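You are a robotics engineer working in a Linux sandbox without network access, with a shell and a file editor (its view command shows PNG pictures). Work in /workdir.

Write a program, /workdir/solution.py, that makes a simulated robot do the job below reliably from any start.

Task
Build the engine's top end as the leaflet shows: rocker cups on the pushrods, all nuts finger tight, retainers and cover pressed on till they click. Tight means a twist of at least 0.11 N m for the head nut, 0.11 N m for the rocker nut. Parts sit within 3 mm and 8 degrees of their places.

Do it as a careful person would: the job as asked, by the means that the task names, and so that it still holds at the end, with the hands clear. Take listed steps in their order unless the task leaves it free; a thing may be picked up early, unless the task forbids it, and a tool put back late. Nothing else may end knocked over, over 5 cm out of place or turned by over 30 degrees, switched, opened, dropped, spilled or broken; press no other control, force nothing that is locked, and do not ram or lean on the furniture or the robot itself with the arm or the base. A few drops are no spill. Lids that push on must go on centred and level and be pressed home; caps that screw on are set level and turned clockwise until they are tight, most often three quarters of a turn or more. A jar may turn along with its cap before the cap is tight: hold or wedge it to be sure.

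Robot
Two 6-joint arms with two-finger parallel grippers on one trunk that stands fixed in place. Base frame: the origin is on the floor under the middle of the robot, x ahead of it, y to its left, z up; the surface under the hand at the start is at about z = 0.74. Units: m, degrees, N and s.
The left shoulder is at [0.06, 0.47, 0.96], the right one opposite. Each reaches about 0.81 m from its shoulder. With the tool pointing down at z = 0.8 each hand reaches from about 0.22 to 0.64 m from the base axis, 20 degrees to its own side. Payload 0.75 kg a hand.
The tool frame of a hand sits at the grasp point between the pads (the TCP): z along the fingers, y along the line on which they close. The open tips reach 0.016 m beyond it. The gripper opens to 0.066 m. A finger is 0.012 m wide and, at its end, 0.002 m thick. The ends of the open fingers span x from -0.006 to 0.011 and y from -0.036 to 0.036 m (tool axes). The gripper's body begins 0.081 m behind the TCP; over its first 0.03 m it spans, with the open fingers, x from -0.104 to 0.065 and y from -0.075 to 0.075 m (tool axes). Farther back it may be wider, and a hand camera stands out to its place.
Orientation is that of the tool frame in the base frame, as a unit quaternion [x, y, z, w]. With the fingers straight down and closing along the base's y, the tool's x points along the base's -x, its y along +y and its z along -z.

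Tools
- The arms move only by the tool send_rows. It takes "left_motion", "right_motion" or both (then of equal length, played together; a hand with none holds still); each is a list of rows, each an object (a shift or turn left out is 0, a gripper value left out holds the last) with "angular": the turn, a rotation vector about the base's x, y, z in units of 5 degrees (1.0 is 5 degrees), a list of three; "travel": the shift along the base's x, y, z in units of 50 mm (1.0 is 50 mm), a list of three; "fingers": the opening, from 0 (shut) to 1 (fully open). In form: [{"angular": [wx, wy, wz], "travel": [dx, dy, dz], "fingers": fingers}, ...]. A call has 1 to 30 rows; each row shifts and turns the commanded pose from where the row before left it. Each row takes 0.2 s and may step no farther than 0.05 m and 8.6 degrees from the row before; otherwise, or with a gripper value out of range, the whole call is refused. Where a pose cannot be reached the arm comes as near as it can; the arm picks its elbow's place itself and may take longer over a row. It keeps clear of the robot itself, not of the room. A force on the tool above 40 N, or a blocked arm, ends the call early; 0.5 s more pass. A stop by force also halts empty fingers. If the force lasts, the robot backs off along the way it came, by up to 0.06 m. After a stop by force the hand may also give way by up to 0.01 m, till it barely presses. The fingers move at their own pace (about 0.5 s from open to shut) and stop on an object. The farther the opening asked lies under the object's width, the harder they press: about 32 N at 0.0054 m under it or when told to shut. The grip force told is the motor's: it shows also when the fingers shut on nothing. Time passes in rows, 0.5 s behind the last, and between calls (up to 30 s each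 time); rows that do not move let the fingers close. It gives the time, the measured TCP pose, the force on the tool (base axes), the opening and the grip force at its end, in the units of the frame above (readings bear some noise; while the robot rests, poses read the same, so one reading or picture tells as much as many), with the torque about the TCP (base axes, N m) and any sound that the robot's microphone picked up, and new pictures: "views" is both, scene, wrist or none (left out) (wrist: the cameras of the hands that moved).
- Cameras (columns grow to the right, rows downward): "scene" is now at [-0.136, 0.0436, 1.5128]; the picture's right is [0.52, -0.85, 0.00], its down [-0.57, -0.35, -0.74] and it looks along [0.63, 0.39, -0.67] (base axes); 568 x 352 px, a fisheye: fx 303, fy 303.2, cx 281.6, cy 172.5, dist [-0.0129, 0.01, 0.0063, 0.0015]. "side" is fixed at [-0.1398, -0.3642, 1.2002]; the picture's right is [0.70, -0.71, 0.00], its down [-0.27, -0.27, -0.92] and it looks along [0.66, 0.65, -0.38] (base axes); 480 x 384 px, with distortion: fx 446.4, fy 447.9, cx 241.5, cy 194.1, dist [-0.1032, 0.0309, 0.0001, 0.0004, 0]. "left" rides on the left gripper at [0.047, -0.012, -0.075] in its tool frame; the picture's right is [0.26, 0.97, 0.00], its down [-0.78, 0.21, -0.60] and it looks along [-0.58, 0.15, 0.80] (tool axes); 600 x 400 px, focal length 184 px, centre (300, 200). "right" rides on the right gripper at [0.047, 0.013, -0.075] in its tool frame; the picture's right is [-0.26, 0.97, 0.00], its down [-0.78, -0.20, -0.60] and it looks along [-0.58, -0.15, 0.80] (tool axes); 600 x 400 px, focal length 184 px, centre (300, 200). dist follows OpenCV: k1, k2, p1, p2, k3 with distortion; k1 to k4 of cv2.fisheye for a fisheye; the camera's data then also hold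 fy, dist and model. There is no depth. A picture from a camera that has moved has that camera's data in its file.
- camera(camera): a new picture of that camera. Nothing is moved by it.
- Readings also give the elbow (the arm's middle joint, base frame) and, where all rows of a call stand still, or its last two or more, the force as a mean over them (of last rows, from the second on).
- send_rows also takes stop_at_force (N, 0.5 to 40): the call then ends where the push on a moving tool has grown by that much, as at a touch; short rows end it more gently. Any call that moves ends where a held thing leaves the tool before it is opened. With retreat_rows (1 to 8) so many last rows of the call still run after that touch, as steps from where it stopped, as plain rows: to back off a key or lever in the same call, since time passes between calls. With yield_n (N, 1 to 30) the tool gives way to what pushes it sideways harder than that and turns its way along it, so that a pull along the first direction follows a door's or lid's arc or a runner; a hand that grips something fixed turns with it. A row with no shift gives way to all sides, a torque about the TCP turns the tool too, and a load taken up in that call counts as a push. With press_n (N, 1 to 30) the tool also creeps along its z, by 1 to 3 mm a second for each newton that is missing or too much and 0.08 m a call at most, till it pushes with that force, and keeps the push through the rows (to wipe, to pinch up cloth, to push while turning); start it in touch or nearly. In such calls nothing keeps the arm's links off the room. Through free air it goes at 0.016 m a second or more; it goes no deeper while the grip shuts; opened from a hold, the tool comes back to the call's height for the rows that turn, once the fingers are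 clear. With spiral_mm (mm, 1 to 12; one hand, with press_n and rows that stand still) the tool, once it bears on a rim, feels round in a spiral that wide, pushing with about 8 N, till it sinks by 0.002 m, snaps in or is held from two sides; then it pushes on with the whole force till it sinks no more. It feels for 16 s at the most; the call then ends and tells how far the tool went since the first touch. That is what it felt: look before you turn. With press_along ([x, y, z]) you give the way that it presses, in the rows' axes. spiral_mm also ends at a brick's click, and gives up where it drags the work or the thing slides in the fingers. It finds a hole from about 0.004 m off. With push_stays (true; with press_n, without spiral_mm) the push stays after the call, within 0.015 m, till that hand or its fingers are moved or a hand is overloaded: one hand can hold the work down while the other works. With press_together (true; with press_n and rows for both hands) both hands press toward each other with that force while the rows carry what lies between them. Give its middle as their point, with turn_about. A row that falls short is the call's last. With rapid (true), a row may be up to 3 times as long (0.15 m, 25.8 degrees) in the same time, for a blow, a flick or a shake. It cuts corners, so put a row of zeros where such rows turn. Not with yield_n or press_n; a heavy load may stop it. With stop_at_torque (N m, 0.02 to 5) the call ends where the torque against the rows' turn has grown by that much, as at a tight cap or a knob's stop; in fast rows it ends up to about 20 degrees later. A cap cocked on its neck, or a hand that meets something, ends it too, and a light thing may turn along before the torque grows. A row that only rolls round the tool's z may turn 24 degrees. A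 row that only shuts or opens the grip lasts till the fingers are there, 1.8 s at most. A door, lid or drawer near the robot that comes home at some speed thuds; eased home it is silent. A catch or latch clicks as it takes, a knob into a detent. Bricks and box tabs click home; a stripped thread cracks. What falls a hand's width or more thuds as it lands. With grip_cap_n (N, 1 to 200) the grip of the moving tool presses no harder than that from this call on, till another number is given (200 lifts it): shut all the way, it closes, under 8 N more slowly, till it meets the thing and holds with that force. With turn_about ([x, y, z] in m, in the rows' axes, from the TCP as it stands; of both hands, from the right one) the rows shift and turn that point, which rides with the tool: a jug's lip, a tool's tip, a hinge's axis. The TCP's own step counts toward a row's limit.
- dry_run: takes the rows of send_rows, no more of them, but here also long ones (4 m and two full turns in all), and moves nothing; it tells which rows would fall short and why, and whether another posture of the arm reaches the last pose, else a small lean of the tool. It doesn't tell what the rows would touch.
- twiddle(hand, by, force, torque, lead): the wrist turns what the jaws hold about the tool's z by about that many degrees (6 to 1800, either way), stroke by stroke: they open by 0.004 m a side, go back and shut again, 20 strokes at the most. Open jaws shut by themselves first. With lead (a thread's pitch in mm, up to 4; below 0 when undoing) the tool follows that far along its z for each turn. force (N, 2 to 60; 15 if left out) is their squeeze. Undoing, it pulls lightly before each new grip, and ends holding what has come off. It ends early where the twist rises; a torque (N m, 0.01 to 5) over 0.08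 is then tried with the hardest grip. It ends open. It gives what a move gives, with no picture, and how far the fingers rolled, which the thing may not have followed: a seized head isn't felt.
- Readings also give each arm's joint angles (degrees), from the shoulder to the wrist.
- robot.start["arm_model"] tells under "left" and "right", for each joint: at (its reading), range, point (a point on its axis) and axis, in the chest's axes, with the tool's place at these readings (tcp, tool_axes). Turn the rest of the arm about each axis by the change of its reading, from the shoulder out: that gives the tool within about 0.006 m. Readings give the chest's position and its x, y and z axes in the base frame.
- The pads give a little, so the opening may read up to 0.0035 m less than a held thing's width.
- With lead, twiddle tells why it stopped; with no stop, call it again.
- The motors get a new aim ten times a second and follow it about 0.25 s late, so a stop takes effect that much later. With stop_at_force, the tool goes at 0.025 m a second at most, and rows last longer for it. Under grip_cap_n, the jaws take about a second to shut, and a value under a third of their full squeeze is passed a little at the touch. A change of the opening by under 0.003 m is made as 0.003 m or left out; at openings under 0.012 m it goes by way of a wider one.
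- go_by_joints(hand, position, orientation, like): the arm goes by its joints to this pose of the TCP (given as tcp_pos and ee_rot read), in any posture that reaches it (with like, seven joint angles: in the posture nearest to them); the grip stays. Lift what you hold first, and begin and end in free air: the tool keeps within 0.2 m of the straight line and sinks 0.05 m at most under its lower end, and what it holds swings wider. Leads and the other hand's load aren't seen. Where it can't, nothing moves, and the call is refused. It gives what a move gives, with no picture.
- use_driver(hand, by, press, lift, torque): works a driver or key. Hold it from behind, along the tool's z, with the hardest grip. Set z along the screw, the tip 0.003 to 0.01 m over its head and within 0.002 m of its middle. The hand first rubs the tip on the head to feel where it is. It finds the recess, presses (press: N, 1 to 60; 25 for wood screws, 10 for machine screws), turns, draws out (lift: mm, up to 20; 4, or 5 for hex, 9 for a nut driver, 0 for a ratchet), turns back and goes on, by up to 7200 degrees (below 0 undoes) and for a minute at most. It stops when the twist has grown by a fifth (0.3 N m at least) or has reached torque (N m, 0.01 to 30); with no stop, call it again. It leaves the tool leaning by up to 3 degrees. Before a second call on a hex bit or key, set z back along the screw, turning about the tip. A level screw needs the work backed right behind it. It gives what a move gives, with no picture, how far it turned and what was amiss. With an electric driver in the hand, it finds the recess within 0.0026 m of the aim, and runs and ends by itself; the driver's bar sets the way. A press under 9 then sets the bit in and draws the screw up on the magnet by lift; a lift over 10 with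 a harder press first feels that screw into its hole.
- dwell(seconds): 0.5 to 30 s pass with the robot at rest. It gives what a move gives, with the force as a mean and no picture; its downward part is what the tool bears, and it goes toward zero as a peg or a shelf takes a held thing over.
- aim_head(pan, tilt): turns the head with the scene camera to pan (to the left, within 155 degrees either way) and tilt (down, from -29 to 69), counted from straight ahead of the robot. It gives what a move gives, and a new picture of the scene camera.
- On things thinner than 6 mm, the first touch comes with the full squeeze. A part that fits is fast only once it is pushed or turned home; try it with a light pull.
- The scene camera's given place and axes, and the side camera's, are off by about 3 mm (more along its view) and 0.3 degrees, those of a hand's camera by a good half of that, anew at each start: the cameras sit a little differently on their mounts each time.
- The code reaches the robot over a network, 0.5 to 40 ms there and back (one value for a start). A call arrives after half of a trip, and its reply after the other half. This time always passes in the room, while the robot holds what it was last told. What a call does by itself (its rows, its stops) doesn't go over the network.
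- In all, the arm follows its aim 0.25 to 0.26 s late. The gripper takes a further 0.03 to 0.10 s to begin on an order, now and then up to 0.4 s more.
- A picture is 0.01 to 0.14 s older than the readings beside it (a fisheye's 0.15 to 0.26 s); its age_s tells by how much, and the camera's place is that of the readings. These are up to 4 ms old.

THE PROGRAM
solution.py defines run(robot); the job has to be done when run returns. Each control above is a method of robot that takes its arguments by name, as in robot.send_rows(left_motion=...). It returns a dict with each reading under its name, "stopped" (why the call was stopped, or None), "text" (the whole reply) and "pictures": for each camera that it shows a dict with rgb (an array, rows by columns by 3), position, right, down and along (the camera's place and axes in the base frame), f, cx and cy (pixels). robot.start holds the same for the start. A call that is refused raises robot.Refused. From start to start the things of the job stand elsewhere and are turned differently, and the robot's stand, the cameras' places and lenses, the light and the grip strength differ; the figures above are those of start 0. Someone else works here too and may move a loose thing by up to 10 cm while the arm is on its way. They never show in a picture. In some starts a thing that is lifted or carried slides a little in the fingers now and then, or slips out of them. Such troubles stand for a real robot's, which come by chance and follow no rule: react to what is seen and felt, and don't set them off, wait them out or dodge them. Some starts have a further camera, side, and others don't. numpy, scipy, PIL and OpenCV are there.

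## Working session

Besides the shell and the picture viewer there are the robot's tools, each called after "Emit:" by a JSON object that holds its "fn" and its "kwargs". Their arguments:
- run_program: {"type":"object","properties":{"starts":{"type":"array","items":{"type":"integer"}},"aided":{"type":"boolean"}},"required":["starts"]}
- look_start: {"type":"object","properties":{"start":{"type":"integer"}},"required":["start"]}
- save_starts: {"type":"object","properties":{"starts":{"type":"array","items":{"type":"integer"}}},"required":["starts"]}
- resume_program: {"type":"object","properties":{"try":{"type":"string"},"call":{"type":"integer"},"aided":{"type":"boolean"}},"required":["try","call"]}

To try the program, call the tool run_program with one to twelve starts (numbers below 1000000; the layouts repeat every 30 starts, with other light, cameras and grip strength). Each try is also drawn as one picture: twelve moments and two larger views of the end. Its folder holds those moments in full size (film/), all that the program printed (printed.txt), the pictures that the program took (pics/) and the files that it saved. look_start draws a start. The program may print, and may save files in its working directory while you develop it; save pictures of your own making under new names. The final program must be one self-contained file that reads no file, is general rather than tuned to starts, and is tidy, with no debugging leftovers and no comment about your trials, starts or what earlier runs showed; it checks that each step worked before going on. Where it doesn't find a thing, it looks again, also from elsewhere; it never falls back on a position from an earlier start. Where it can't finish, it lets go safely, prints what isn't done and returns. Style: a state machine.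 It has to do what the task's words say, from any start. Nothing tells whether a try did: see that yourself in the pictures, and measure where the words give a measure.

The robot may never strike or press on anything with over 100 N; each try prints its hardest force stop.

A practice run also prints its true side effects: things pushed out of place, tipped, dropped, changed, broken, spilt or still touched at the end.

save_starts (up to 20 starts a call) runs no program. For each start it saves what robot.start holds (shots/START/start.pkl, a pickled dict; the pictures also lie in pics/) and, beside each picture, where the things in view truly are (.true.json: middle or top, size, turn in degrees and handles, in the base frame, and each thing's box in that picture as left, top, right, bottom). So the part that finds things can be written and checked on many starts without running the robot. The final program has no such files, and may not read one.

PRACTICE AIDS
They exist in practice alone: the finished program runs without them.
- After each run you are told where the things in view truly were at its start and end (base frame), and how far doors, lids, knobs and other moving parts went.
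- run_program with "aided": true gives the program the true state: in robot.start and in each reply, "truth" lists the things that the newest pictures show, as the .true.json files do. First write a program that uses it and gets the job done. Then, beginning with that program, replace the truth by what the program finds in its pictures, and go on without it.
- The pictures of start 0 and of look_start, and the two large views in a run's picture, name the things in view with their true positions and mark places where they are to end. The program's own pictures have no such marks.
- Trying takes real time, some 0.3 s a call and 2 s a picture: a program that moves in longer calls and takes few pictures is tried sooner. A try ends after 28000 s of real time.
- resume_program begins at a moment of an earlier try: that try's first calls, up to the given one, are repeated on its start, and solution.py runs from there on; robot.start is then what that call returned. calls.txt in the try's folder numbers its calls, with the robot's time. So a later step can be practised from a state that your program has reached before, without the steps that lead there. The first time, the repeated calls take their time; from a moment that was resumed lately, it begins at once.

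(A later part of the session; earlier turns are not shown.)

```bash
cd /workdir; for r in 016 017 018 019 020 021 022 023; do echo "#### $r"; cut -c1-260 runs/${r}_start0/printed.txt | head -60; done | head -300
```

```text
#### 016
resumed /workdir/runs/011_start0/ck_0073_212.30.pkl
  74 t214 line err [-1.3  2.   1. ] [ 0.5  0.1 -0.3] F[ 0.  0. -2.] gap 65.9/0N tray:0.53 head:0.71  
  75 t219 travel err [ 0.3 -1.7 -0.6] [0.  0.  0.5] F[1. 0. 1.] gap 24.5/0N block:0.66 tray:0.74 headnut:0.03  
search 0.6750910867377389
  76 t222 travel err [2.4 1.  1.5] [-0.  -0.3  0.2] F[-3.  2.  0.] gap 24.5/0N block:0.71 tray:0.74 headnut:0.75  
  77 t224 line err [0.6 1.5 0.9] [-0.  -0.2 -0.4] F[ 1. -0.  2.] gap 24.5/0N block:0.69 tray:0.75 headnut:0.72  
  78 t227 line err [ 0.8 -3.6  2.3] [-0.  -0.4 -0.7] F[-2.  2.  2.] gap 24.5/0N tray:0.71 headnut:0.67  
  79 t228 fingers  F[-2.  2.  1.] gap 12.2/32N   left_mean force: [-1.98, 2.41, 1.53]
  80 t230 line err [ 0.1  0.5 -0.2] [ 0.  -0.2 -0.1] F[ 0. -0. -3.] gap 12.2/32N block:0.71 tray:0.75 headnut:0.58 held [ 3.3  0.  24.2] [-89.6 155.3  -0.9] 
grip 59.99999999999999 0.0 [ 47.58  35.79  87.99  -1.61  55.78 -11.09]
== ck 80 picked
  81 t236 travel err [-0.1  0.9 -1. ] [ 0.3 -0.2 -0.3] F[ 1. -0.  1.] gap 12.2/32N block:0.69 tray:0.65 cover:0.74 head:0.77 headnut:0.71 held [ 3.3 -0.  24.1] [-89.6 155.2  -0.9] 
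  82 t238 line err [-0.   0.1  0.1] [ 0.3  0.  -0.5] F[0. 0. 2.] gap 12.2/32N block:0.74 tray:0.62 cover:0.86 head:0.74 headnut:0.72 held [ 3.3 -0.  24.2] [-89.7 155.2  -0.8] 
== ck 82 carried
  83 t239 line err [-0.   0.2 -0.3] [ 0.3  0.3 -0.5] F[-2.  1.  1.] gap 12.2/32N block:0.72 tray:0.61 cover:0.86 head:0.73 headnut:0.64 held [ 3.3 -0.  24.1] [-89.6 155.2  -0.8] 
   OFF 4.5 [-0.3 -0.1 11.3] [-0.3  0.3 19.5]
  84 t241 line err [ 0.3 -0.3  1.2] [ 0.3  0.3 -0.5] F[-2.  1.  1.] gap 12.2/32N block:0.78 tray:0.63 cover:0.89 head:0.73 headnut:0.67 held [ 3.3 -0.  24.1] [-89.6 155.1  -0.7] 
   OFF 3 [ 0.2  0.3 11.4] [-0.2  0.3 19.5]
  85 t242 line err [-0.3  0.1 -0.9] [ 0.2  0.1 -0.5] F[ 2. -1.  1.] gap 12.2/32N block:0.81 tray:0.61 cover:0.90 head:0.70 headnut:0.61 held [ 3.3 -0.  24.1] [-89.6 155.1  -0.8] 
   OFF 1 [-0.1 -0.3  7.3] [ 0.   0.1 19.5]
  86 t244 line err [-0.  -0.1  0.3] [ 0.1 -0.2 -0.5] F[-2.  0.  0.] gap 12.2/32N block:0.82 tray:0.60 cover:0.89 head:0.75 headnut:0.68 held [ 3.2 -0.  24.2] [-89.6 155.   -0.8] 
   OFF -1 [0.1 0.  6.4] [ 0.2  0.  19.5]
  87 t245 line err [ 0.1 -0.1  2.1] [ 0.1 -0.2 -0.5] F[-4.  2.  6.] gap 12.2/33N block:0.83 tray:0.62 cover:0.91 head:0.73 headnut:0.66 held [ 3.2 -0.  24.2] [-89.6 155.   -0.8] 
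   OFF -3 [0.1 0.1 6.2] [ 0.2  0.  19.5]
  88 t246 line err [ 0.1 -0.   4. ] [ 0.1  0.1 -0.5] F[-9.  1. 10.] gap 12.2/32N block:0.82 tray:0.60 cover:0.91 head:0.72 headnut:0.73 held [ 3.2 -0.  24.2] [-89.7 155.   -0.8] 
   OFF -5 [-0.   0.1  6.1] [-0.1  0.1 19.5]
== ck 88 on
[ 12.67  10.55 111.55  -1.23  58.8    2.08]
  90 t274 twiddle F[ 1. -0.  0.] gap 21.2/0N [0.03, 0.02, -0.02] None block:0.80 cover:0.87 head:0.79 headnut:0.18 left_mean force: [1.42, -0.62, 0.24] | fingers rolled: 360.0 | strokes: 4
[ 12.76  10.6  112.71  -1.32  58.02   3.69]
   OFF block:0.81 cover:0.87 head:0.79 headnut:0.38 [-0.7 -4.8  0.6] [-0.4  0.3 20.9]
  93 t301 twiddle F[-2.  1.  1.] gap 21.6/0N [0.0, -0.12, 0.0] None block:0.79 tray:0.61 cover:0.87 head:0.81 headnut:0.42 left_mean force: [-0.85, 0.17, -0.92] | fingers rolled: 360.0 | strokes: 4
[ 12.69  10.65 112.72  -1.23  57.5    5.37]
   OFF block:0.79 tray:0.61 cover:0.87 head:0.81 headnut:0.45 [-0.7 -4.9  0.6] [-0.3  0.3 20.9]
  96 t329 twiddle F[ 0. -1. -1.] gap 21.2/0N [-0.01, 0.09, -0.02] None block:0.78 tray:0.65 cover:0.87 head:0.82 headnut:0.63 left_mean force: [0.99, -0.34, -1.16] | fingers rolled: 360.0 | strokes: 4
[ 12.55  10.59 113.1   -0.89  57.3    6.7 ]
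   OFF block:0.77 tray:0.66 cover:0.86 head:0.82 headnut:0.64 [-0.2 -4.1  5.3] [-5.2  3.2 27.1]
  99 t356 twiddle F[ 2.  0. -0.] gap 21.2/0N [0.02, 0.08, 0.02] None block:0.75 tray:0.67 cover:0.83 head:0.81 headnut:0.65 left_mean force: [2.1, -0.79, -1.42] | fingers rolled: 360.0 | strokes: 4
[ 12.46  10.63 113.48  -0.7   56.69   8.1 ]
   OFF block:0.76 tray:0.71 cover:0.83 head:0.82 headnut:0.68 [-0.2 -4.4  4. ] [-6.1  3.3 29. ]
#### 017
resumed /workdir/runs/016_start0/ck_0088_246.50.pkl
  89 t300 twiddle F[-2. -0.  0.] gap 20.9/0N [-0.01, -0.08, 0.03] None block:0.82 tray:0.60 cover:0.91 head:0.72 headnut:0.73 left_mean force: [-3.01, 0.72, -1.04] | fingers rolled: 720.0 | strokes: 6
[ 12.29  11.27 112.    -0.88  58.5   93.7 ] 18.84699249267578
   OFF cover:0.74 head:0.57 headnut:0.65 [-0.   0.   4.3] [-0.   0.1 14.3]
  91 t341 twiddle F[-1.  0. -1.] gap 23.4/0N [-0.05, -0.05, -0.05] None cover:0.74 head:0.57 headnut:0.65 left_mean force: [-0.59, 0.47, -2.0] | fingers rolled: 720.0 | strokes: 5
[ 12.49  11.29 112.49  -0.61  58.08 -84.41] 15.298742294311523
   OFF block:0.61 tray:0.57 head:0.74 headnut:0.60 [0.  0.  1.5] [ 0.  -0.1 -5.5]
  93 t368 twiddle F[-1.  0. -1.] gap 21.6/0N [-0.02, -0.1, -0.02] None block:0.61 tray:0.57 head:0.74 headnut:0.60 left_mean force: [-0.63, 0.17, -1.5] | fingers rolled: 360.0 | strokes: 3
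[ 12.1   11.47 112.42  -0.19  58.21 -84.31] 14.052669048309326
   OFF block:0.62 tray:0.56 head:0.78 headnut:0.57 [ 0.  -0.   0.1] [ 0.   0.1 -3.9]
  95 t402 twiddle F[1. 0. 1.] gap 21.2/0N [0.05, 0.11, -0.02] the twist at the wrist rose to the torque asked for block:0.62 tray:0.56 head:0.78 headnut:0.57 left_mean force: [1.02, -0.23, 0.59] | fingers rolled: 322.0 | strokes: 4 | stopped: the twist at the 
[ 12.29  11.64 112.09  -0.49  58.47 -25.69] 17.265212535858154
   OFF block:0.77 head:0.63 headnut:0.64 [ 0.  -0.  -0.9] [0.1 0.  4. ]
  97 t420 twiddle F[-1. -0.  1.] gap 0.0/25N [0.03, 0.0, 0.01] the grip shut on nothing block:0.77 head:0.63 headnut:0.64 left_mean force: [-1.15, 0.16, 0.16] | fingers rolled: 79.0 | strokes: 2 | stopped: the grip shut on nothing
[  11.31   11.99  110.     -1.34   59.52 -126.42] 7.714756011962891
   OFF block:0.67 head:0.82 [0. 0. 0.] [0. 0. 0.]
== ck 98 
#### 018
resumed /workdir/runs/017_start0/ck_0098_420.40.pkl
  99 t423 line err [ 2.3 -1.5  2. ] [-0.2 -0.6 -0. ] F[ 0. -1. -2.] gap 0.0/25N   
  103 t432 travel err [-0.2 -1.2 -0.4] [-0.2  0.2 -0.1] F[-5.  4.  0.] gap 31.0/0N tray:0.63 spring:0.83  
  104 t434 line err [-0.2 -0.1  0.1] [-0.6 -0.1  0. ] F[ 1. -1.  1.] gap 31.0/0N tray:0.58 spring:0.76  
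  105 t436 line err [-0.  -0.  -0.3] [-0.6  0.1  0.1] F[-1.  1.  1.] gap 31.0/0N tray:0.50 spring:0.70  
  106 t438 fingers  F[-6.  4.  2.] gap 18.4/32N   left_mean force: [-3.64, 3.07, 1.71]
  107 t440 line err [-1.4  1.5 -1.4] [ 0.3  0.1 -0.2] F[ 0.  0. -2.] gap 18.4/32N tray:0.58 spring:0.70 held [ 1.9  0.2 23.7] [-109.2  140.9   -2.4] 
grip -36.0 0.0
  108 t446 travel err [1.1 1.9 1.4] [ 0.2  0.  -0. ] F[ 0. -1.  1.] gap 18.4/32N block:0.78 tray:0.59 cover:0.89 head:0.76 spring:0.65 held [ 1.8  0.2 23.7] [-109.1  140.8   -3. ] 
  109 t448 line err [0.5 1.1 2.1] [ 0.4 -0.1 -0. ] F[ 1. -0.  2.] gap 18.4/32N block:0.80 tray:0.55 cover:0.90 head:0.76 spring:0.61 held [ 1.8  0.3 23.8] [-109.1  140.8   -3.2] 
   OFF  [-1.1  0.5 39.9] [ 0.2  0.4 -0. ]
  110 t449 line err [ 0.2 -0.9 -0.5] [ 0.7  0.4 -0.3] F[-2.  1.  0.] gap 18.4/32N block:0.77 tray:0.57 cover:0.90 head:0.80 spring:0.59 held [ 1.7  0.3 23.8] [-109.1  140.8   -3.4] 
   OFF 4.5 [ 0.8  0.2 35.8] [-0.3  0.7 -0.3]
  111 t451 line err [-0.4 -0.4 -0.2] [ 0.6 -0.1 -0.1] F[ 3. -2. -1.] gap 18.4/32N block:0.78 tray:0.57 cover:0.92 head:0.78 spring:0.61 held [ 1.7  0.3 23.8] [-109.1  140.8   -3.5] 
   OFF 3.5 [ 0.3 -0.4 35.1] [ 0.2  0.7 -0.1]
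  112 t452 line err [-1.   0.4 -0.3] [ 0.2 -0.2  0.4] F[0. 0. 2.] gap 18.4/31N block:0.76 tray:0.57 cover:0.92 head:0.78 spring:0.61 held [ 1.7  0.3 23.8] [-109.1  140.8   -3.6] 
   OFF 27.8 [-0.4 -1.  27.5] [0.3 0.2 0.4]
  113 t454 line err [-0.6  1.  -1.2] [ 0.7  0.2 -0. ] F[-0.  0.  0.] gap 18.4/32N block:0.74 tray:0.60 head:0.77 spring:0.59 held [ 1.7  0.3 23.9] [-109.1  140.9   -3.7] 
   OFF 18.8 [-1.1 -0.6 17.6] [-0.2  0.7 -0. ]
  114 t456 line err [-0.5  0.1  0.8] [0.2 0.2 0.3] F[0. 0. 1.] gap 18.4/32N block:0.74 tray:0.61 head:0.73 spring:0.67 held [ 1.7  0.3 23.9] [-109.1  140.9   -3.8] 
   OFF 9.8 [-0.1 -0.5 10.6] [-0.1  0.3  0.3]
  115 t458 line err [-0.2  0.1  0.6] [0.2 0.  0.4] F[1. 0. 1.] gap 18.4/32N block:0.70 tray:0.61 head:0.67 spring:0.75 held [ 1.7  0.4 23.9] [-109.1  140.9   -3.9] 
   OFF 0.8000000000000007 [-0.2 -0.2  1.4] [0.  0.3 0.4]
  116 t459 line err [-0.   0.2  2.1] [ 0.3 -0.   0.4] F[-4.  1.  5.] gap 18.4/32N block:0.69 tray:0.59 head:0.66 spring:0.74 held [ 1.7  0.4 23.9] [-109.1  140.9   -3.9] 
   OFF -1.0 [-0.2 -0.   1.1] [0.1 0.3 0.4]
  117 t461 fingers  F[ 2. -1.  1.] gap 27.4/0N block:0.70 tray:0.61 head:0.66 spring:0.68  left_mean force: [1.21, -0.26, 1.56]
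   OFF open [-0.3  0.1  0.9] [2.6 0.9 0.4]
  118 t463 line err [-1.4  1.1 -1.3] [ 0.   0.4 -0.2] F[-1. -0. -2.] gap 27.4/0N block:0.81 tray:0.57 cover:0.93 head:0.78 spring:0.92  
   OFF after [-0.3  0.2  0.8] [2.5 1.  0.4]
== ck 118 done
  119 t470 travel err [-1.7 -1.8  0.6] [-0.3  0.2  0.5] F[ 2. -1.  2.] gap 31.3/0N tray:0.69 spring:0.75  
  120 t472 line err [-1.5 -0.7 -0.3] [-0.   0.1 -0. ] F[ 0. -0.  1.] gap 31.3/0N tray:0.70 spring:0.54  
  121 t474 line err [-1.7  0.7 -0.9] [ 0.2  0.2 -0.1] F[-2.  1.  1.] gap 31.3/0N tray:0.74 spring:0.61  
  122 t475 fingers  F[ 1. -1.  7.] gap 18.7/33N   left_mean force: [0.22, -0.72, 4.92]
  123 t477 line err [-1.4  1.2 -0.3] [ 0.   0.2 -0.1] F[-0. -0. -1.] gap 18.7/32N tray:0.71 spring:0.49 held [ 4.5  0.  24.1] [  75.3 -155.2   -5.8] 
grip -59.99999999999999 8.0
  124 t483 travel err [1.9 1.  1.7] [ 0.4 -0.3 -0.3] F[ 0. -1.  2.] gap 18.7/32N block:0.72 tray:0.70 head:0.76 spring:0.74 spring:0.41 held [ 4.5  0.  24.1] [  75.3 -155.2   -5.8] 
  125 t485 line err [ 0.1  0.  -0.3] [ 0.2 -0.2 -0.7] F[0. 0. 1.] gap 18.7/32N block:0.68 tray:0.68 head:0.77 spring:0.71 spring:0.39 held [ 4.5  0.  24.1] [  75.3 -155.2   -5.8] 
   OFF  [-0.1  0.1 37.5] [ 0.3  0.1 29.3]
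  126 t487 line err [-0.   0.1 -1.3] [ 0.3  0.  -0.6] F[-3.  1.  0.] gap 18.7/33N block:0.67 tray:0.65 head:0.75 spring:0.75 spring:0.41 held [ 4.5  0.  24.1] [  75.3 -155.2   -5.8] 
   OFF 4.5 [-0.2 -0.  35. ] [ 0.1  0.3 29.4]
  127 t488 line err [ 0.4 -0.2  0.4] [ 0.3  0.1 -0.7] F[ 1. -0.  2.] gap 18.7/32N block:0.67 tray:0.64 head:0.75 spring:0.68 spring:0.43 held [ 4.5  0.  24.1] [  75.3 -155.2   -5.8] 
   OFF 27.8 [ 0.1  0.5 28.2] [-0.   0.3 29.4]
  128 t490 line err [ 0.8 -0.4  0.4] [ 0.2  0.  -0.7] F[ 0. -0.  1.] gap 18.7/32N block:0.66 tray:0.65 head:0.72 spring:0.71 spring:0.45 held [ 4.2 -0.  24.1] [  75.5 -155.7   -5.5] 
   OFF 18.8 [ 0.4  1.1 19.2] [ 0.5 -0.  29.3]
  129 t492 line err [ 0.8 -0.4  0.7] [ 0.2 -0.2 -0.8] F[ 2. -1.  2.] gap 18.7/32N block:0.64 tray:0.67 head:0.70 spring:0.66 spring:0.47 held [ 4.  -0.1 24. ] [  75.7 -156.    -5.3] 
   OFF 9.8 [ 0.3  1.  10.6] [ 0.6 -0.  29.2]
  130 t494 line err [ 1.6 -0.6  6.1] [ 0.2 -0.7 -0.8] F[-2.  1.  9.] gap 18.7/33N block:0.64 tray:0.70 head:0.65 spring:0.69 spring:0.45 held [ 4.  -0.1 24. ] [  75.7 -156.    -5.3] 
   OFF 0.8000000000000007 [0.5 1.7 6.9] [ 0.7 -0.  29.2]
  131 t497 send_rows F[-3.  1.  7.] gap 18.7/32N [0.0, -0.08, -0.02] stopped in row 5 (left hand): it sank and bears again, or is held from two sides; the commanded pose is now the measured one block:0.64 tray:0.67 head:0.66 spring:0.63 spring:0.39 left_mean f
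   OFF spiral [0.4 1.3 0.6] [ 0.5  0.1 29.1]
  132 t498 line err [ 0.5 -0.2  1.9] [ 0.3 -0.2 -0.9] F[-2.  0. -1.] gap 18.7/32N block:0.64 tray:0.67 head:0.66 spring:0.55 spring:0.45 held [ 3.8  0.  24.1] [  75.7 -156.1   -5. ] 
   OFF -1.0 [0.  0.8 0.8] [ 0.5  0.4 29.1]
  133 t499 fingers  F[ 0. -0.  0.] gap 27.7/0N block:0.64 tray:0.65 head:0.66 spring:0.48 spring:0.64  left_mean force: [-0.12, 0.19, 0.12]
   OFF open [-0.1  0.2  1.3] [ 3.4 -0.4 29.1]
  134 t501 line err [ 4.2 -2.7  7.3] [-0.4 -1.1 -0. ] F[ 1. -0. -3.] gap 27.7/0N block:0.68 tray:0.67 head:0.78 spring:0.77 spring:0.82  
   OFF after [-0.   0.2  1.1] [ 3.1 -0.5 29.1]
== ck 135 done
  136 t508 travel err [ 1.2 -1.8  1.3] [-0.2 -0.3 -0.2] F[ 1. -0.  2.] gap 31.7/0N block:0.76 tray:0.58 retaine:0.85  
  137 t510 line err [-0.2 -0.7  1.6] [-0.2 -0.3 -0.3] F[ 1. -1.  2.] gap 31.7/0N block:0.77 tray:0.61 retaine:0.85  
#### 019
resumed /workdir/runs/018_start0/ck_0156_548.30.pkl
  157 t554 travel err [-0.4 -0.5 -0.3] [ 0.   0.3 -0.2] F[ 1. -0.  2.] gap 31.7/0N tray:0.71 retaine:0.86  
  158 t556 line err [ 0.3  0.3 -0.6] [-0.   0.1  0. ] F[1. 1. 1.] gap 31.7/0N tray:0.69 retaine:0.87  
  159 t558 line err [-1.   1.4 -1.3] [0.4 0.4 0.1] F[-2.  2.  4.] gap 31.7/0N tray:0.69 retaine:0.79  
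  160 t559 fingers  F[-1.  3.  5.] gap 18.7/32N   left_mean force: [-1.64, 2.23, 4.28]
  161 t561 line err [ 1.8 -2.1 -0.4] [-0.3 -0.4  0. ] F[ 1. -2. -2.] gap 18.7/32N tray:0.71 retaine:0.71 held [ 2.   0.  15.5] [  94.8 -152.9   -0.1] 
grip -48.0 0.0
  162 t567 travel err [1.8 0.5 0.4] [ 0.1 -0.1 -0.1] F[ 0. -1.  1.] gap 18.7/32N block:0.73 tray:0.55 head:0.72 retaine:0.48 held [ 2.   0.  15.5] [  94.7 -152.7   -0.3] 
  163 t569 line err [-1.2 -0.2 -0.4] [ 0.2 -0.2 -0. ] F[-0.  0.  2.] gap 18.7/32N block:0.69 tray:0.51 head:0.70 retaine:0.48 held [ 2.   0.  15.4] [  94.6 -152.6   -0.4] 
  164 t571 line err [-1.2 -0.1  1. ] [ 0.2 -0.1 -0. ] F[-1. -0.  1.] gap 18.7/32N block:0.69 tray:0.50 head:0.70 retaine:0.47 held [ 2.1  0.1 15.3] [  94.6 -152.5   -0.4] 
   OFF 4.5 [ 0.1 -1.2 15.3] [ 0.   0.3 -0.1]
  165 t572 line err [-0.4 -0.2  0.4] [0.2 0.  0.1] F[-2. -0.  1.] gap 18.7/32N block:0.68 tray:0.49 head:0.70 retaine:0.51 held [ 2.1  0.1 15.3] [  94.5 -152.4   -0.5] 
   OFF 3 [ 0.2 -0.5 13.3] [-0.2  0.2  0.1]
  166 t574 line err [-0.5  0.1 -1.2] [0.3 0.1 0.1] F[ 1. -1.  0.] gap 18.7/32N block:0.65 tray:0.50 head:0.68 retaine:0.49 held [ 2.1  0.1 15.2] [  94.4 -152.2   -0.8] 
   OFF -2 [-0.1 -0.5  6.6] [-0.3  0.4  0.1]
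  167 t575 line err [ 0.2 -0.1 -0.4] [ 0.3 -0.1  0. ] F[ 1. -0. 12.] gap 18.7/32N block:0.65 tray:0.46 head:0.69 retaine:0.54 held [ 2.1  0.1 15.2] [  94.4 -152.2   -0.8] 
   OFF -8 [0.  0.2 1.5] [0.1 0.3 0. ]
  168 t577 send_rows F[-1.  0. 16.] gap 18.7/32N [0.02, 0.08, -0.01] None block:0.63 tray:0.50 head:0.66 retaine:0.55 left_mean force: [-1.26, 0.38, 15.96]
   OFF 15 [0.3 0.7 1. ] [0.4 0.1 0. ]
  169 t580 send_rows F[-1.  1. 19.] gap 18.7/32N [0.03, 0.22, 0.05] None block:0.64 tray:0.50 head:0.66 retaine:0.55 left_mean force: [-1.57, 0.62, 17.76]
   OFF 17 [0.3 0.7 1.1] [0.5 0.1 0. ]
  170 t582 send_rows F[-3.  2. 20.] gap 18.7/32N [0.1, 0.25, 0.0] None block:0.64 tray:0.49 head:0.66 retaine:0.54 left_mean force: [-2.59, 1.38, 19.91]
   OFF 19 [0.3 0.8 1. ] [0.6 0.1 0. ]
  171 t584 send_rows F[-2.  1. 22.] gap 18.7/32N [0.01, 0.27, 0.04] None block:0.64 tray:0.49 head:0.67 retaine:0.49 left_mean force: [-3.6, 1.86, 21.65]
   OFF 21 [0.3 0.8 1.1] [0.6 0.  0. ]
  172 t587 send_rows F[-5.  2. 25.] gap 18.7/32N [0.01, 0.28, -0.01] None block:0.63 tray:0.48 head:0.67 retaine:0.51 left_mean force: [-5.94, 2.57, 25.9]
   OFF 25 [0.3 0.8 1.1] [ 0.8 -0.1  0. ]
  173 t589 fingers  F[ 0. -0.  1.] gap 27.7/0N block:0.64 tray:0.49 head:0.65 retaine:0.73  left_mean force: [-0.52, -0.04, 1.22]
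   OFF open [-0.1 -0.   1.8] [ 2.5 -1.6 -0. ]
  174 t591 line err [ -2.5   1.6 -11.3] [0.3 0.9 0.3] F[-1.  1. -3.] gap 27.7/0N block:0.70 tray:0.52 head:0.73 retaine:0.79  
   OFF after [-0.1  0.   1.7] [ 2.3 -1.8 -0. ]
== ck 175 done
  176 t598 travel err [ 0.6  1.5 -6.1] [0.  0.4 0.5] F[-5.  6. -2.] gap 19.4/0N tray:0.66 pushrod:0.59  
  177 t600 line err [-1.   0.5 -2.5] [-0.1  0.5  0.4] F[ 1. -1.  1.] gap 19.4/0N tray:0.73 pushrod:0.66  
  178 t602 line err [-0.7 -0.3  0.5] [-0.2  0.4  0.4] F[ 1. -1.  1.] gap 19.4/0N tray:0.73 pushrod:0.79  
  179 t604 fingers  F[0. 1. 2.] gap 4.3/32N   left_mean force: [-1.15, 1.61, 1.1]
  180 t607 line err [ 0.3 -0.8  4.7] [ 0.1 -0.1 -0.1] F[-1.  1. -1.] gap 4.3/32N tray:0.70 pushrod:0.64 held [43.6 -0.3 87.2] [  82.3 -131.8  -20.5] 
grip -48.0 28.0
== ck 180 picked
  181 t612 travel err [2.  0.4 4.9] [-0.1 -0.7 -0.3] F[ 3. -2. -0.] gap 4.3/32N tray:0.44 head:0.79 pushrod:0.49 held [43.1 -0.1 87.5] [  82.4 -132.1  -20.2] 
  182 t614 line err [ 0.1  0.1 -0.6] [-0.1  0.2  0.4] F[0. 1. 1.] gap 4.3/32N tray:0.49 head:0.72 pushrod:0.60 held [43.1 -0.  87.5] [  82.4 -132.1  -20.1] 
   OFF  [-0.  -0.2 75. ] [-0.3 -0.  20.5]
  183 t615 line err [ 0.3 -0.6 -0. ] [-0.1  0.3  0.4] F[1. 1. 2.] gap 4.3/32N tray:0.51 head:0.71 pushrod:0.60 held [43.   0.  87.5] [  82.4 -132.   -20.1] 
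   OFF 4.5 [ 0.7 -0.1 74. ] [-0.3  0.  20.4]
  184 t616 line err [-0.1 -0.7 -0.8] [-0.1  0.5  0.5] F[ 1. -0.  1.] gap 4.3/32N tray:0.50 head:0.72 pushrod:0.63 held [43.   0.  87.5] [  82.4 -132.   -20.1] 
   OFF 3.5 [ 0.8 -0.8 72.3] [-0.5  0.  20.5]
  185 t618 line err [-1.1 -1.4  0.4] [ 0.1 -0.2 -0.3] F[ 3. -1. -0.] gap 4.3/32N tray:0.51 head:0.72 pushrod:0.61 held [43.   0.  87.5] [  82.4 -132.   -20.1] 
   OFF 2.5 [ 1.2 -0.8 72.4] [ 0.2  0.1 19.7]
  186 t620 line err [ 0.2 -1.2 -1.3] [ 0.2  0.2 -0.3] F[ 1. -1.  2.] gap 4.3/32N tray:0.54 head:0.73 pushrod:0.58 held [43.   0.1 87.5] [  82.3 -132.   -20.1] 
   OFF 65.5 [ 0.9 -0.1 64.3] [-0.2  0.2 19.7]
  187 t621 line err [-0.  -1.  -0.3] [ 0.2  0.2 -0.4] F[ 1. -0.  1.] gap 4.3/32N tray:0.53 head:0.69 pushrod:0.57 held [43.   0.1 87.6] [  82.3 -132.   -20.1] 
   OFF 56.5 [ 0.7 -0.2 56.2] [-0.1  0.2 19.6]
  188 t623 line err [ 0.8 -1.  -1. ] [-0.   0.3  0.3] F[0. 1. 2.] gap 4.3/32N tray:0.56 head:0.66 pushrod:0.60 held [43.   0.1 87.6] [  82.3 -132.   -20.1] 
   OFF 47.5 [ 1.1  0.3 46.5] [-0.4  0.  20.3]
  189 t624 line err [ 0.2 -1.  -1.9] [-0.1  0.3  0.2] F[0. 1. 2.] gap 4.3/32N tray:0.56 head:0.64 pushrod:0.53 held [43.   0.1 87.5] [  82.3 -132.   -20.1] 
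   OFF 38.5 [ 1.1 -0.2 36.7] [-0.3 -0.  20.1]
  190 t626 line err [ 0.2 -0.5  0.6] [-0.1  0.1  0.1] F[ 2. -0.  2.] gap 4.7/32N tray:0.58 head:0.57 pushrod:0.39 held [43.   0.1 87.5] [  82.3 -132.   -20.1] 
   OFF 29.5 [ 0.7  0.  30.1] [-0.1 -0.1 20.1]
  191 t628 line err [0.  0.2 0.8] [ 0.5 -0.1 -0.6] F[ 1. -0.  1.] gap 4.7/32N tray:0.59 head:0.57 pushrod:0.57 held [43.   0.1 87.6] [  82.3 -132.   -20.1] 
   OFF 20.5 [-1.   0.2 21.4] [ 0.2  0.5 19.4]
#### 020
resumed /workdir/runs/019_start0/ck_0217_682.90.pkl
  218 t688 travel err [ 0.   1.3 -0.1] [ 0.1 -0.1  0.2] F[ 1. -1.  2.] gap 31.7/0N block:0.74 tray:0.53 head:0.70 retaine:0.76  
  219 t690 line err [ 0.9  1.4 -0.9] [ 0.5 -0.2  0.3] F[1. 0. 1.] gap 31.7/0N block:0.67 tray:0.52 head:0.70 retaine:0.75  
  220 t692 line err [ 0.7  1.4 -0.3] [ 0.5 -0.2  0.3] F[1. 1. 2.] gap 31.7/0N block:0.66 tray:0.51 head:0.68 retaine:0.52  
  221 t693 line err [ 0.6  1.6 -0.5] [ 0.6 -0.2  0.3] F[ 3. -1. -0.] gap 31.7/0N block:0.66 tray:0.53 head:0.69 retaine:0.57  
  222 t694 fingers  F[ 4. -2.  0.] gap 18.4/32N block:0.66 tray:0.52 head:0.68 retaine:0.56  left_mean force: [2.71, -1.67, -0.2]
[ 3.1  0.  18.7] [-98.6 149.6   0.5]
   OFF  [-0.5 -0.2  1.5] [ 0.3 -0.2 -0. ]
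  223 t696 send_rows F[-4. -0. 16.] gap 18.4/33N [0.11, 0.23, 0.0] None block:0.65 tray:0.53 head:0.67 retaine:0.69 left_mean force: [-2.1, 0.18, 12.61]
   OFF 15 [-0.   0.6  0.7] [ 1.8 -0.8 -0. ]
  224 t699 send_rows F[-5.  1. 18.] gap 18.7/32N [0.04, 0.27, 0.02] None block:0.64 tray:0.51 head:0.63 retaine:0.54 left_mean force: [-5.01, 1.45, 17.25] | heard: snap
   OFF 19 [ 0.3  0.9 -1.7] [ 2.3 -1.1  0. ]
  225 t701 send_rows F[-8.  2. 23.] gap 18.7/32N [-0.04, 0.3, -0.01] None block:0.65 tray:0.51 head:0.61 retaine:0.50 left_mean force: [-7.97, 2.52, 23.93]
   OFF 23 [ 0.5  1.3 -2.3] [ 2.7 -1.2  0. ]
  226 t704 send_rows F[-9.  1. 28.] gap 18.7/32N [-0.01, 0.47, -0.04] None block:0.64 tray:0.52 head:0.61 retaine:0.54 left_mean force: [-9.32, 3.13, 28.23]
   OFF 27 [ 0.5  1.5 -2.4] [ 2.9 -1.3  0. ]
  227 t706 fingers  F[ 0.  0. -1.] gap 27.7/0N block:0.64 tray:0.50 head:0.62 retaine:0.84  left_mean force: [-0.56, 0.01, 1.18]
   OFF open [ 0.4  1.2 -0.8] [ 4.8 -2.3  0. ]
  228 t708 line err [ -0.7   2.7 -11.5] [ 0.5  0.5 -0.1] F[-0.  0. -2.] gap 27.7/0N block:0.70 tray:0.50 head:0.68 retaine:0.91  
   OFF after [ 0.3  1.3 -0.9] [ 4.8 -2.1  0. ]
== ck 229 done
  230 t715 travel err [ 0.4 -1.   1.7] [ 0.1 -0.5  0.7] F[-4.  3.  1.] gap 27.7/0N tray:0.70 rocker:0.69  
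  231 t716 line err [-1.7  1.8 -0.4] [ 0.2 -0.3  0.3] F[ 1. -1.  1.] gap 27.7/0N tray:0.70 rocker:0.73  
  232 t719 line err [ 0.1  0.5 -1.9] [ 0.6 -0.1  0.2] F[-5.  4.  2.] gap 27.4/0N tray:0.67 rocker:0.76  
  233 t720 fingers  F[-2.  1.  2.] gap 14.4/32N   left_mean force: [-2.62, 3.04, 1.08]
  234 t722 line err [ 0.2  1.1 -1.3] [ 0.1 -0.2 -0.1] F[ 2. -2. -2.] gap 14.4/32N tray:0.68 rocker:0.77 held [ 3.5  0.2 16.4] [ 125.7 -124.3   -3.8] 
grip 90.0 4.0
== ck 234 picked
  235 t728 travel err [ 2.6 -0.5  0.6] [ 0.1 -0.4 -0.5] F[ 5. -2.  0.] gap 14.4/32N block:0.69 tray:0.53 cover:0.74 head:0.67 rocker:0.60 held [ 3.5  0.2 16.4] [ 125.7 -124.3   -3.7] 
  236 t730 line err [ 1.7  0.9 -0.7] [ 0.4 -0.2 -0.6] F[ 1. -0.  2.] gap 14.4/32N block:0.68 tray:0.59 cover:0.67 head:0.64 rocker:0.60 held [ 3.5  0.2 16.5] [ 125.6 -124.2   -3.6] 
   OFF  [-1.   1.7 21.1] [ 0.2  0.5 -0.6]
  237 t731 line err [1.1 1.2 0.3] [ 0.8 -0.1 -0.6] F[ 4. -0. -1.] gap 14.4/32N block:0.68 tray:0.61 cover:0.70 head:0.63 rocker:0.58 held [ 3.5  0.2 16.5] [ 125.6 -124.2   -3.6] 
   OFF 4.5 [-1.3  1.1 20.7] [ 0.1  0.8 -0.6]
  238 t732 line err [-0.2 -0.6 -0.8] [ 0.3  0.4 -0.2] F[-1.  0. -0.] gap 14.4/32N block:0.66 tray:0.59 cover:0.73 head:0.65 rocker:0.54 held [ 3.4  0.2 16.5] [ 125.6 -124.2   -3.5] 
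   OFF 3.5 [ 0.6 -0.2 18.6] [-0.3  0.4 -0.2]
  239 t734 line err [-1.  -0.3 -1. ] [ 0.5  0.7 -0.2] F[-2. -0.  0.] gap 14.4/32N block:0.67 tray:0.62 cover:0.72 head:0.65 rocker:0.52 held [ 3.4  0.2 16.5] [ 125.6 -124.2   -3.4] 
   OFF 2.5 [ 0.3 -1.  17.4] [-0.7  0.5 -0.2]
  240 t735 line err [ 1.6 -1.2  1.5] [ 0.2 -0.4 -0.2] F[0. 1. 3.] gap 14.4/32N block:0.68 tray:0.61 cover:0.70 head:0.66 rocker:0.56 held [ 3.4  0.3 16.5] [ 125.6 -124.1   -3.4] 
   OFF 11.9 [ 1.2  1.6 13.3] [ 0.3  0.3 -0.2]
  241 t737 line err [ 0.5 -0.1  0.6] [ 0.4 -0.2 -0.2] F[0. 0. 1.] gap 14.4/32N block:0.65 tray:0.66 cover:0.65 head:0.61 rocker:0.57 held [ 3.4  0.3 16.5] [ 125.6 -124.1   -3.3] 
   OFF 2.9000000000000004 [0.1 0.5 3.4] [ 0.2  0.5 -0.2]
  242 t739 line err [ 0.5 -0.  -0.6] [ 0.5 -0.2 -0.2] F[-1.  0.  1.] gap 14.4/32N block:0.70 tray:0.66 cover:0.68 head:0.60 rocker:0.57 held [ 3.4  0.3 16.5] [ 125.6 -124.1   -3.2] 
   OFF -1.0 [ 0.   0.5 -1.7] [ 0.2  0.5 -0.3]
  243 t740 fingers  F[ 2. -1.  2.] gap 22.3/0N block:0.70 tray:0.70 cover:0.67 head:0.62 rocker:0.56  left_mean force: [0.42, -0.06, 1.12]
   OFF open [-0.2  0.4 -2.5] [-0.   2.  -0.2]
  244 t743 line err [-0.7  2.2 -1.3] [0.3 0.3 0.3] F[-0. -0. -2.] gap 22.3/0N block:0.68 tray:0.55 cover:0.80 head:0.67 rocker:0.53  
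   OFF after [-0.1 -0.  -2. ] [-0.6  2.3 -0. ]
== ck 244 done
  245 t748 travel err [2.8 1.3 0.4] [0.3 0.  0.9] F[-4.  6.  0.] gap 25.6/0N tray:0.69 rocker:0.71  
  246 t750 line err [ 1.3 -0.9  2.4] [-0.3 -0.1  0.2] F[ 1. -2.  1.] gap 25.6/0N tray:0.72 rocker:0.79  
  247 t752 line err [ 0.1 -0.3  2.2] [-0.3 -0.  -0.1] F[ 0. -1.  1.] gap 25.6/0N tray:0.73 rocker:0.79  
  248 t753 fingers  F[-4.  5.  3.] gap 14.4/32N   left_mean force: [-2.04, 2.95, 2.24]
  249 t755 line err [-0.7  1.6 -4.1] [0.5 0.  0.2] F[ 2. -1. -3.] gap 14.4/32N tray:0.69 rocker:0.76 held [ 4.9  0.1 20.7] [ 120.4 -121.   -11.8] 
grip 90.0 12.0
== ck 249 picked
  250 t760 travel err [ 0.9 -2.8  1.4] [ 0.  -0.2 -0.5] F[ 4. -2. -0.] gap 14.4/32N block:0.61 tray:0.64 cover:0.77 head:0.70 rocker:0.44 rocker:0.60 held [ 4.9  0.2 20.9] [ 120.3 -120.8  -11.6] 
  251 t762 line err [-0.5  0.9  0.6] [ 0.3 -0.1 -0.4] F[-0.  0.  1.] gap 14.4/32N block:0.58 tray:0.60 cover:0.80 head:0.65 rocker:0.44 rocker:0.65 held [ 4.8  0.2 21. ] [ 120.3 -120.7  -11.5] 
   OFF  [-1.  -0.5 22.4] [ 0.1  0.4 -0.4]
  252 t763 line err [-0.6  1.  -1.1] [ 0.5  0.3 -0.6] F[-1.  1. -0.] gap 14.4/32N block:0.57 tray:0.59 cover:0.74 head:0.63 rocker:0.44 rocker:0.61 held [ 4.8  0.2 21. ] [ 120.3 -120.7  -11.5] 
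   OFF 4.5 [-1.2 -0.6 19.3] [-0.3  0.6 -0.6]
#### 021
resumed /workdir/runs/020_start0/ck_0259_774.20.pkl
  260 t779 travel err [ 1.7  2.4 -0.4] [0.  0.1 0.1] F[-4.  5.  1.] gap 25.6/0N tray:0.72 rockern:0.66  
  261 t781 line err [ 0.7  0.4 -0.8] [ 0.1  0.1 -0.2] F[-0.  1.  0.] gap 25.6/0N tray:0.70 rockern:0.67  
  262 t783 line err [-0.3  0.6 -1.3] [ 0.1  0.  -0.6] F[-2.  4.  1.] gap 25.6/0N tray:0.66 rockern:0.70  
  263 t784 fingers  F[1. 1. 5.] gap 13.0/32N   left_mean force: [-0.82, 2.01, 2.95]
  264 t786 line err [-0.3 -0.8  0.5] [-0.1  0.1  0. ] F[-0.  0. -3.] gap 13.0/31N tray:0.72 rockern:0.71 held [ 0.5 -0.  18.3] [  86.2 -149.4   -6.5] 
grip 59.99999999999999 8.0 [59.09 61.02 40.2  -2.11 71.17  7.71]
== ck 264 picked
  265 t793 travel err [ 0.  -2.1  1.8] [ 0.  -0.2 -0.5] F[ 4. -2. -0.] gap 13.0/32N block:0.75 tray:0.68 head:0.62 rockern:0.83 held [ 0.4 -0.  18.5] [  86.3 -149.4   -6.5] 
  266 t795 line err [ 1.3 -0.7  0.9] [ 0.  -0.2 -0.2] F[1. 0. 1.] gap 13.0/32N block:0.72 tray:0.67 head:0.64 rockern:0.81 held [ 0.3 -0.  18.7] [  86.2 -149.5   -6.4] 
  267 t796 line err [-0.3  0.4  0.2] [ 0.1  0.  -0.2] F[ 1. -0.  1.] gap 13.0/32N block:0.74 tray:0.67 head:0.64 rockern:0.80 held [ 0.2 -0.  18.8] [  86.2 -149.5   -6.4] 
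   OFF 4.5 [-0.3 -0.3 11. ] [0.  0.1 9.8]
  268 t797 line err [ 0.5 -0.4 -0.3] [ 0.1  0.2 -0.2] F[-3.  0. -0.] gap 13.0/32N block:0.70 tray:0.66 head:0.62 rockern:0.85 held [ 0.2  0.  18.9] [  86.1 -149.6   -6.4] 
   OFF 3 [0.4 0.5 9. ] [-0.2  0.1  9.9]
  269 t799 line err [ 0.4 -0.2 -0.5] [ 0.2  0.4 -0.1] F[-0.  0.  3.] gap 13.0/32N block:0.72 tray:0.66 head:0.65 rockern:0.83 held [ 0.2  0.  18.9] [  86.1 -149.6   -6.4] 
   OFF 1 [0.2 0.3 6.8] [-0.5  0.2  9.9]
  270 t800 line err [ 0.4 -0.2  2.4] [ 0.  -0.1 -0.1] F[ 0. -1.  4.] gap 13.0/32N block:0.70 tray:0.66 head:0.66 rockern:0.87 held [ 0.3  0.  19. ] [  86.  -149.6   -6.5] 
   OFF -2 [0.2 0.4 6.8] [0.1 0.1 9.9]
  271 t802 line err [ 0.6 -0.2  4.2] [-0.  -0.3 -0.1] F[-5.  2. 16.] gap 13.0/32N block:0.73 tray:0.68 head:0.65 rockern:0.86 held [ 0.3  0.  19. ] [  85.9 -149.5   -6.5] 
   OFF -4 [0.2 0.6 6.6] [ 0.2 -0.  10. ]
== ck 271 on
[ 15.57   8.34 105.39  -0.32  57.51  -5.29]
  272 t804 fingers  F[1. 0. 2.] gap 24.1/0N   left_mean force: [0.12, 0.11, 1.98]
  273 t805 line err [ 0.3 -0.3  0.5] [-0.  -0.1 -0.1] F[ 0. -0. -3.] gap 24.1/0N block:0.75 tray:0.62 head:0.63 rockern:0.67  
   OFF  [ 0.  -0.   6.8] [-0.   0.1  9.3]
== ck 273 
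  274 t812 travel err [ 1.2  0.6 -0.2] [-0.   0.3 -0.1] F[-0.  1.  0.] gap 24.1/0N tray:0.65 rockern:0.75  
  275 t814 line err [ 0.5 -2.1  1.8] [-0.1  0.2 -0.2] F[-0.  0.  1.] gap 24.1/0N tray:0.67 rockern:0.72  
  276 t816 line err [1.8 0.1 0.5] [-0.3  0.2  0.1] F[ 1. -1.  2.] gap 24.1/0N tray:0.77 rockern:0.73  
  277 t817 fingers  F[-4.  5.  3.] gap 13.0/32N   left_mean force: [-1.43, 1.79, 2.05]
  278 t820 line err [-0.7  0.1  0.2] [ 0.2 -0.1  0. ] F[ 1. -2. -2.] gap 13.0/32N tray:0.62 rockern:0.81 held [ 4.9  0.  20.2] [  79.1 -137.   -16.9] 
grip 59.99999999999999 24.0 [56.02 59.51 45.88 -3.6  51.06  6.3 ]
== ck 278 picked
  279 t825 travel err [-0.5 -1.6 -0.3] [-0.1 -0.2 -0.2] F[ 4. -2. -1.] gap 13.0/32N block:0.51 tray:0.78 head:0.63 rockern:0.66 rockern:0.85 held [ 4.8  0.1 20.3] [  79.2 -137.   -16.9] 
  280 t827 line err [-1.2  0.1  0.9] [-0.1 -0.2  0.1] F[-0.  0.  1.] gap 13.0/32N block:0.50 tray:0.78 head:0.60 rockern:0.63 rockern:0.79 held [ 4.8  0.1 20.5] [  79.3 -137.   -16.8] 
  281 t828 line err [-0.8  1.  -0.4] [0.1 0.2 0.4] F[-3.  1. -0.] gap 13.0/32N block:0.52 tray:0.77 head:0.61 rockern:0.63 rockern:0.81 held [ 4.7  0.1 20.6] [  79.4 -137.1  -16.8] 
   OFF 4.5 [-1.  -0.7 10.4] [-0.1  0.  10.4]
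  282 t829 line err [-0.5 -0.1 -0.5] [0.1 0.2 0.5] F[-2.  2. -0.] gap 13.0/32N block:0.48 tray:0.77 head:0.59 rockern:0.61 rockern:0.83 held [ 4.6  0.1 20.7] [  79.4 -137.1  -16.8] 
   OFF 3 [ 0.2 -0.5  8.9] [-0.2  0.1 10.5]
  283 t831 line err [0.7 0.1 0.8] [0.2 0.  0.2] F[-3.  1.  1.] gap 13.0/32N block:0.46 tray:0.77 head:0.60 rockern:0.60 rockern:0.79 held [ 4.6  0.1 20.7] [  79.5 -137.1  -16.7] 
   OFF 1 [-0.1  0.8  8.2] [ 0.   0.2 10.2]
  284 t832 line err [ 0.6 -0.   2.2] [ 0.1 -0.3  0.4] F[-6.  4. 14.] gap 13.0/32N block:0.46 tray:0.77 head:0.59 rockern:0.59 rockern:0.76 held [ 4.6  0.1 20.7] [  79.5 -137.1  -16.8] 
   OFF -2 [0.  0.7 6.6] [ 0.3  0.1 10.4]
  285 t834 line err [0.6 0.  4.2] [-0.2 -0.3  0.2] F[-4.  1. 15.] gap 13.0/32N block:0.45 tray:0.77 head:0.60 rockern:0.61 rockern:0.75 held [ 4.5  0.1 20.7] [  79.5 -137.1  -16.8] 
   OFF -4 [0.  0.6 6.6] [ 0.2 -0.2 10.2]
== ck 285 on
[ 21.72   2.54 115.97  -2.1   37.18   2.49]
  286 t836 fingers  F[ 1. -0.  1.] gap 24.1/0N   left_mean force: [-0.68, 0.27, 1.61]
  287 t838 line err [ 0.4 -1.5  0.4] [ 0.2 -0.   0. ] F[ 0.  0. -2.] gap 24.1/0N tray:0.80 head:0.62 rockern:0.63 rockern:0.75  
   OFF  [0.  0.  7.2] [-0.1 -0.1 10.8]
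== ck 287 
#### 022
resumed /workdir/runs/021_start0/ck_0287_837.60.pkl
  288 t841 travel err [ 1.8  1.4 -2. ] [ 0.  -0.1  0.1] F[ 1. -1.  2.] gap 24.1/0N block:0.80 tray:0.59 cover:0.73 head:0.69 rockern:0.65 rockern:0.63  
  289 t843 line err [-0.5  2.3 -0.4] [ 0.1 -0.1  0.1] F[1. 0. 2.] gap 24.1/0N block:0.81 tray:0.58 cover:0.83 head:0.66 rockern:0.61 rockern:0.36  
  290 t845 line err [-0.   1.   0.7] [ 0.  -0.1  0.2] F[1. 1. 2.] gap 24.1/0N block:0.79 tray:0.52 head:0.65 rockern:0.67  
  291 t847 line err [-0.1  0.8 -0.6] [0.1 0.1 0.2] F[-3.  0.  0.] gap 24.1/0N block:0.78 tray:0.53 head:0.65 rockern:0.62  
```

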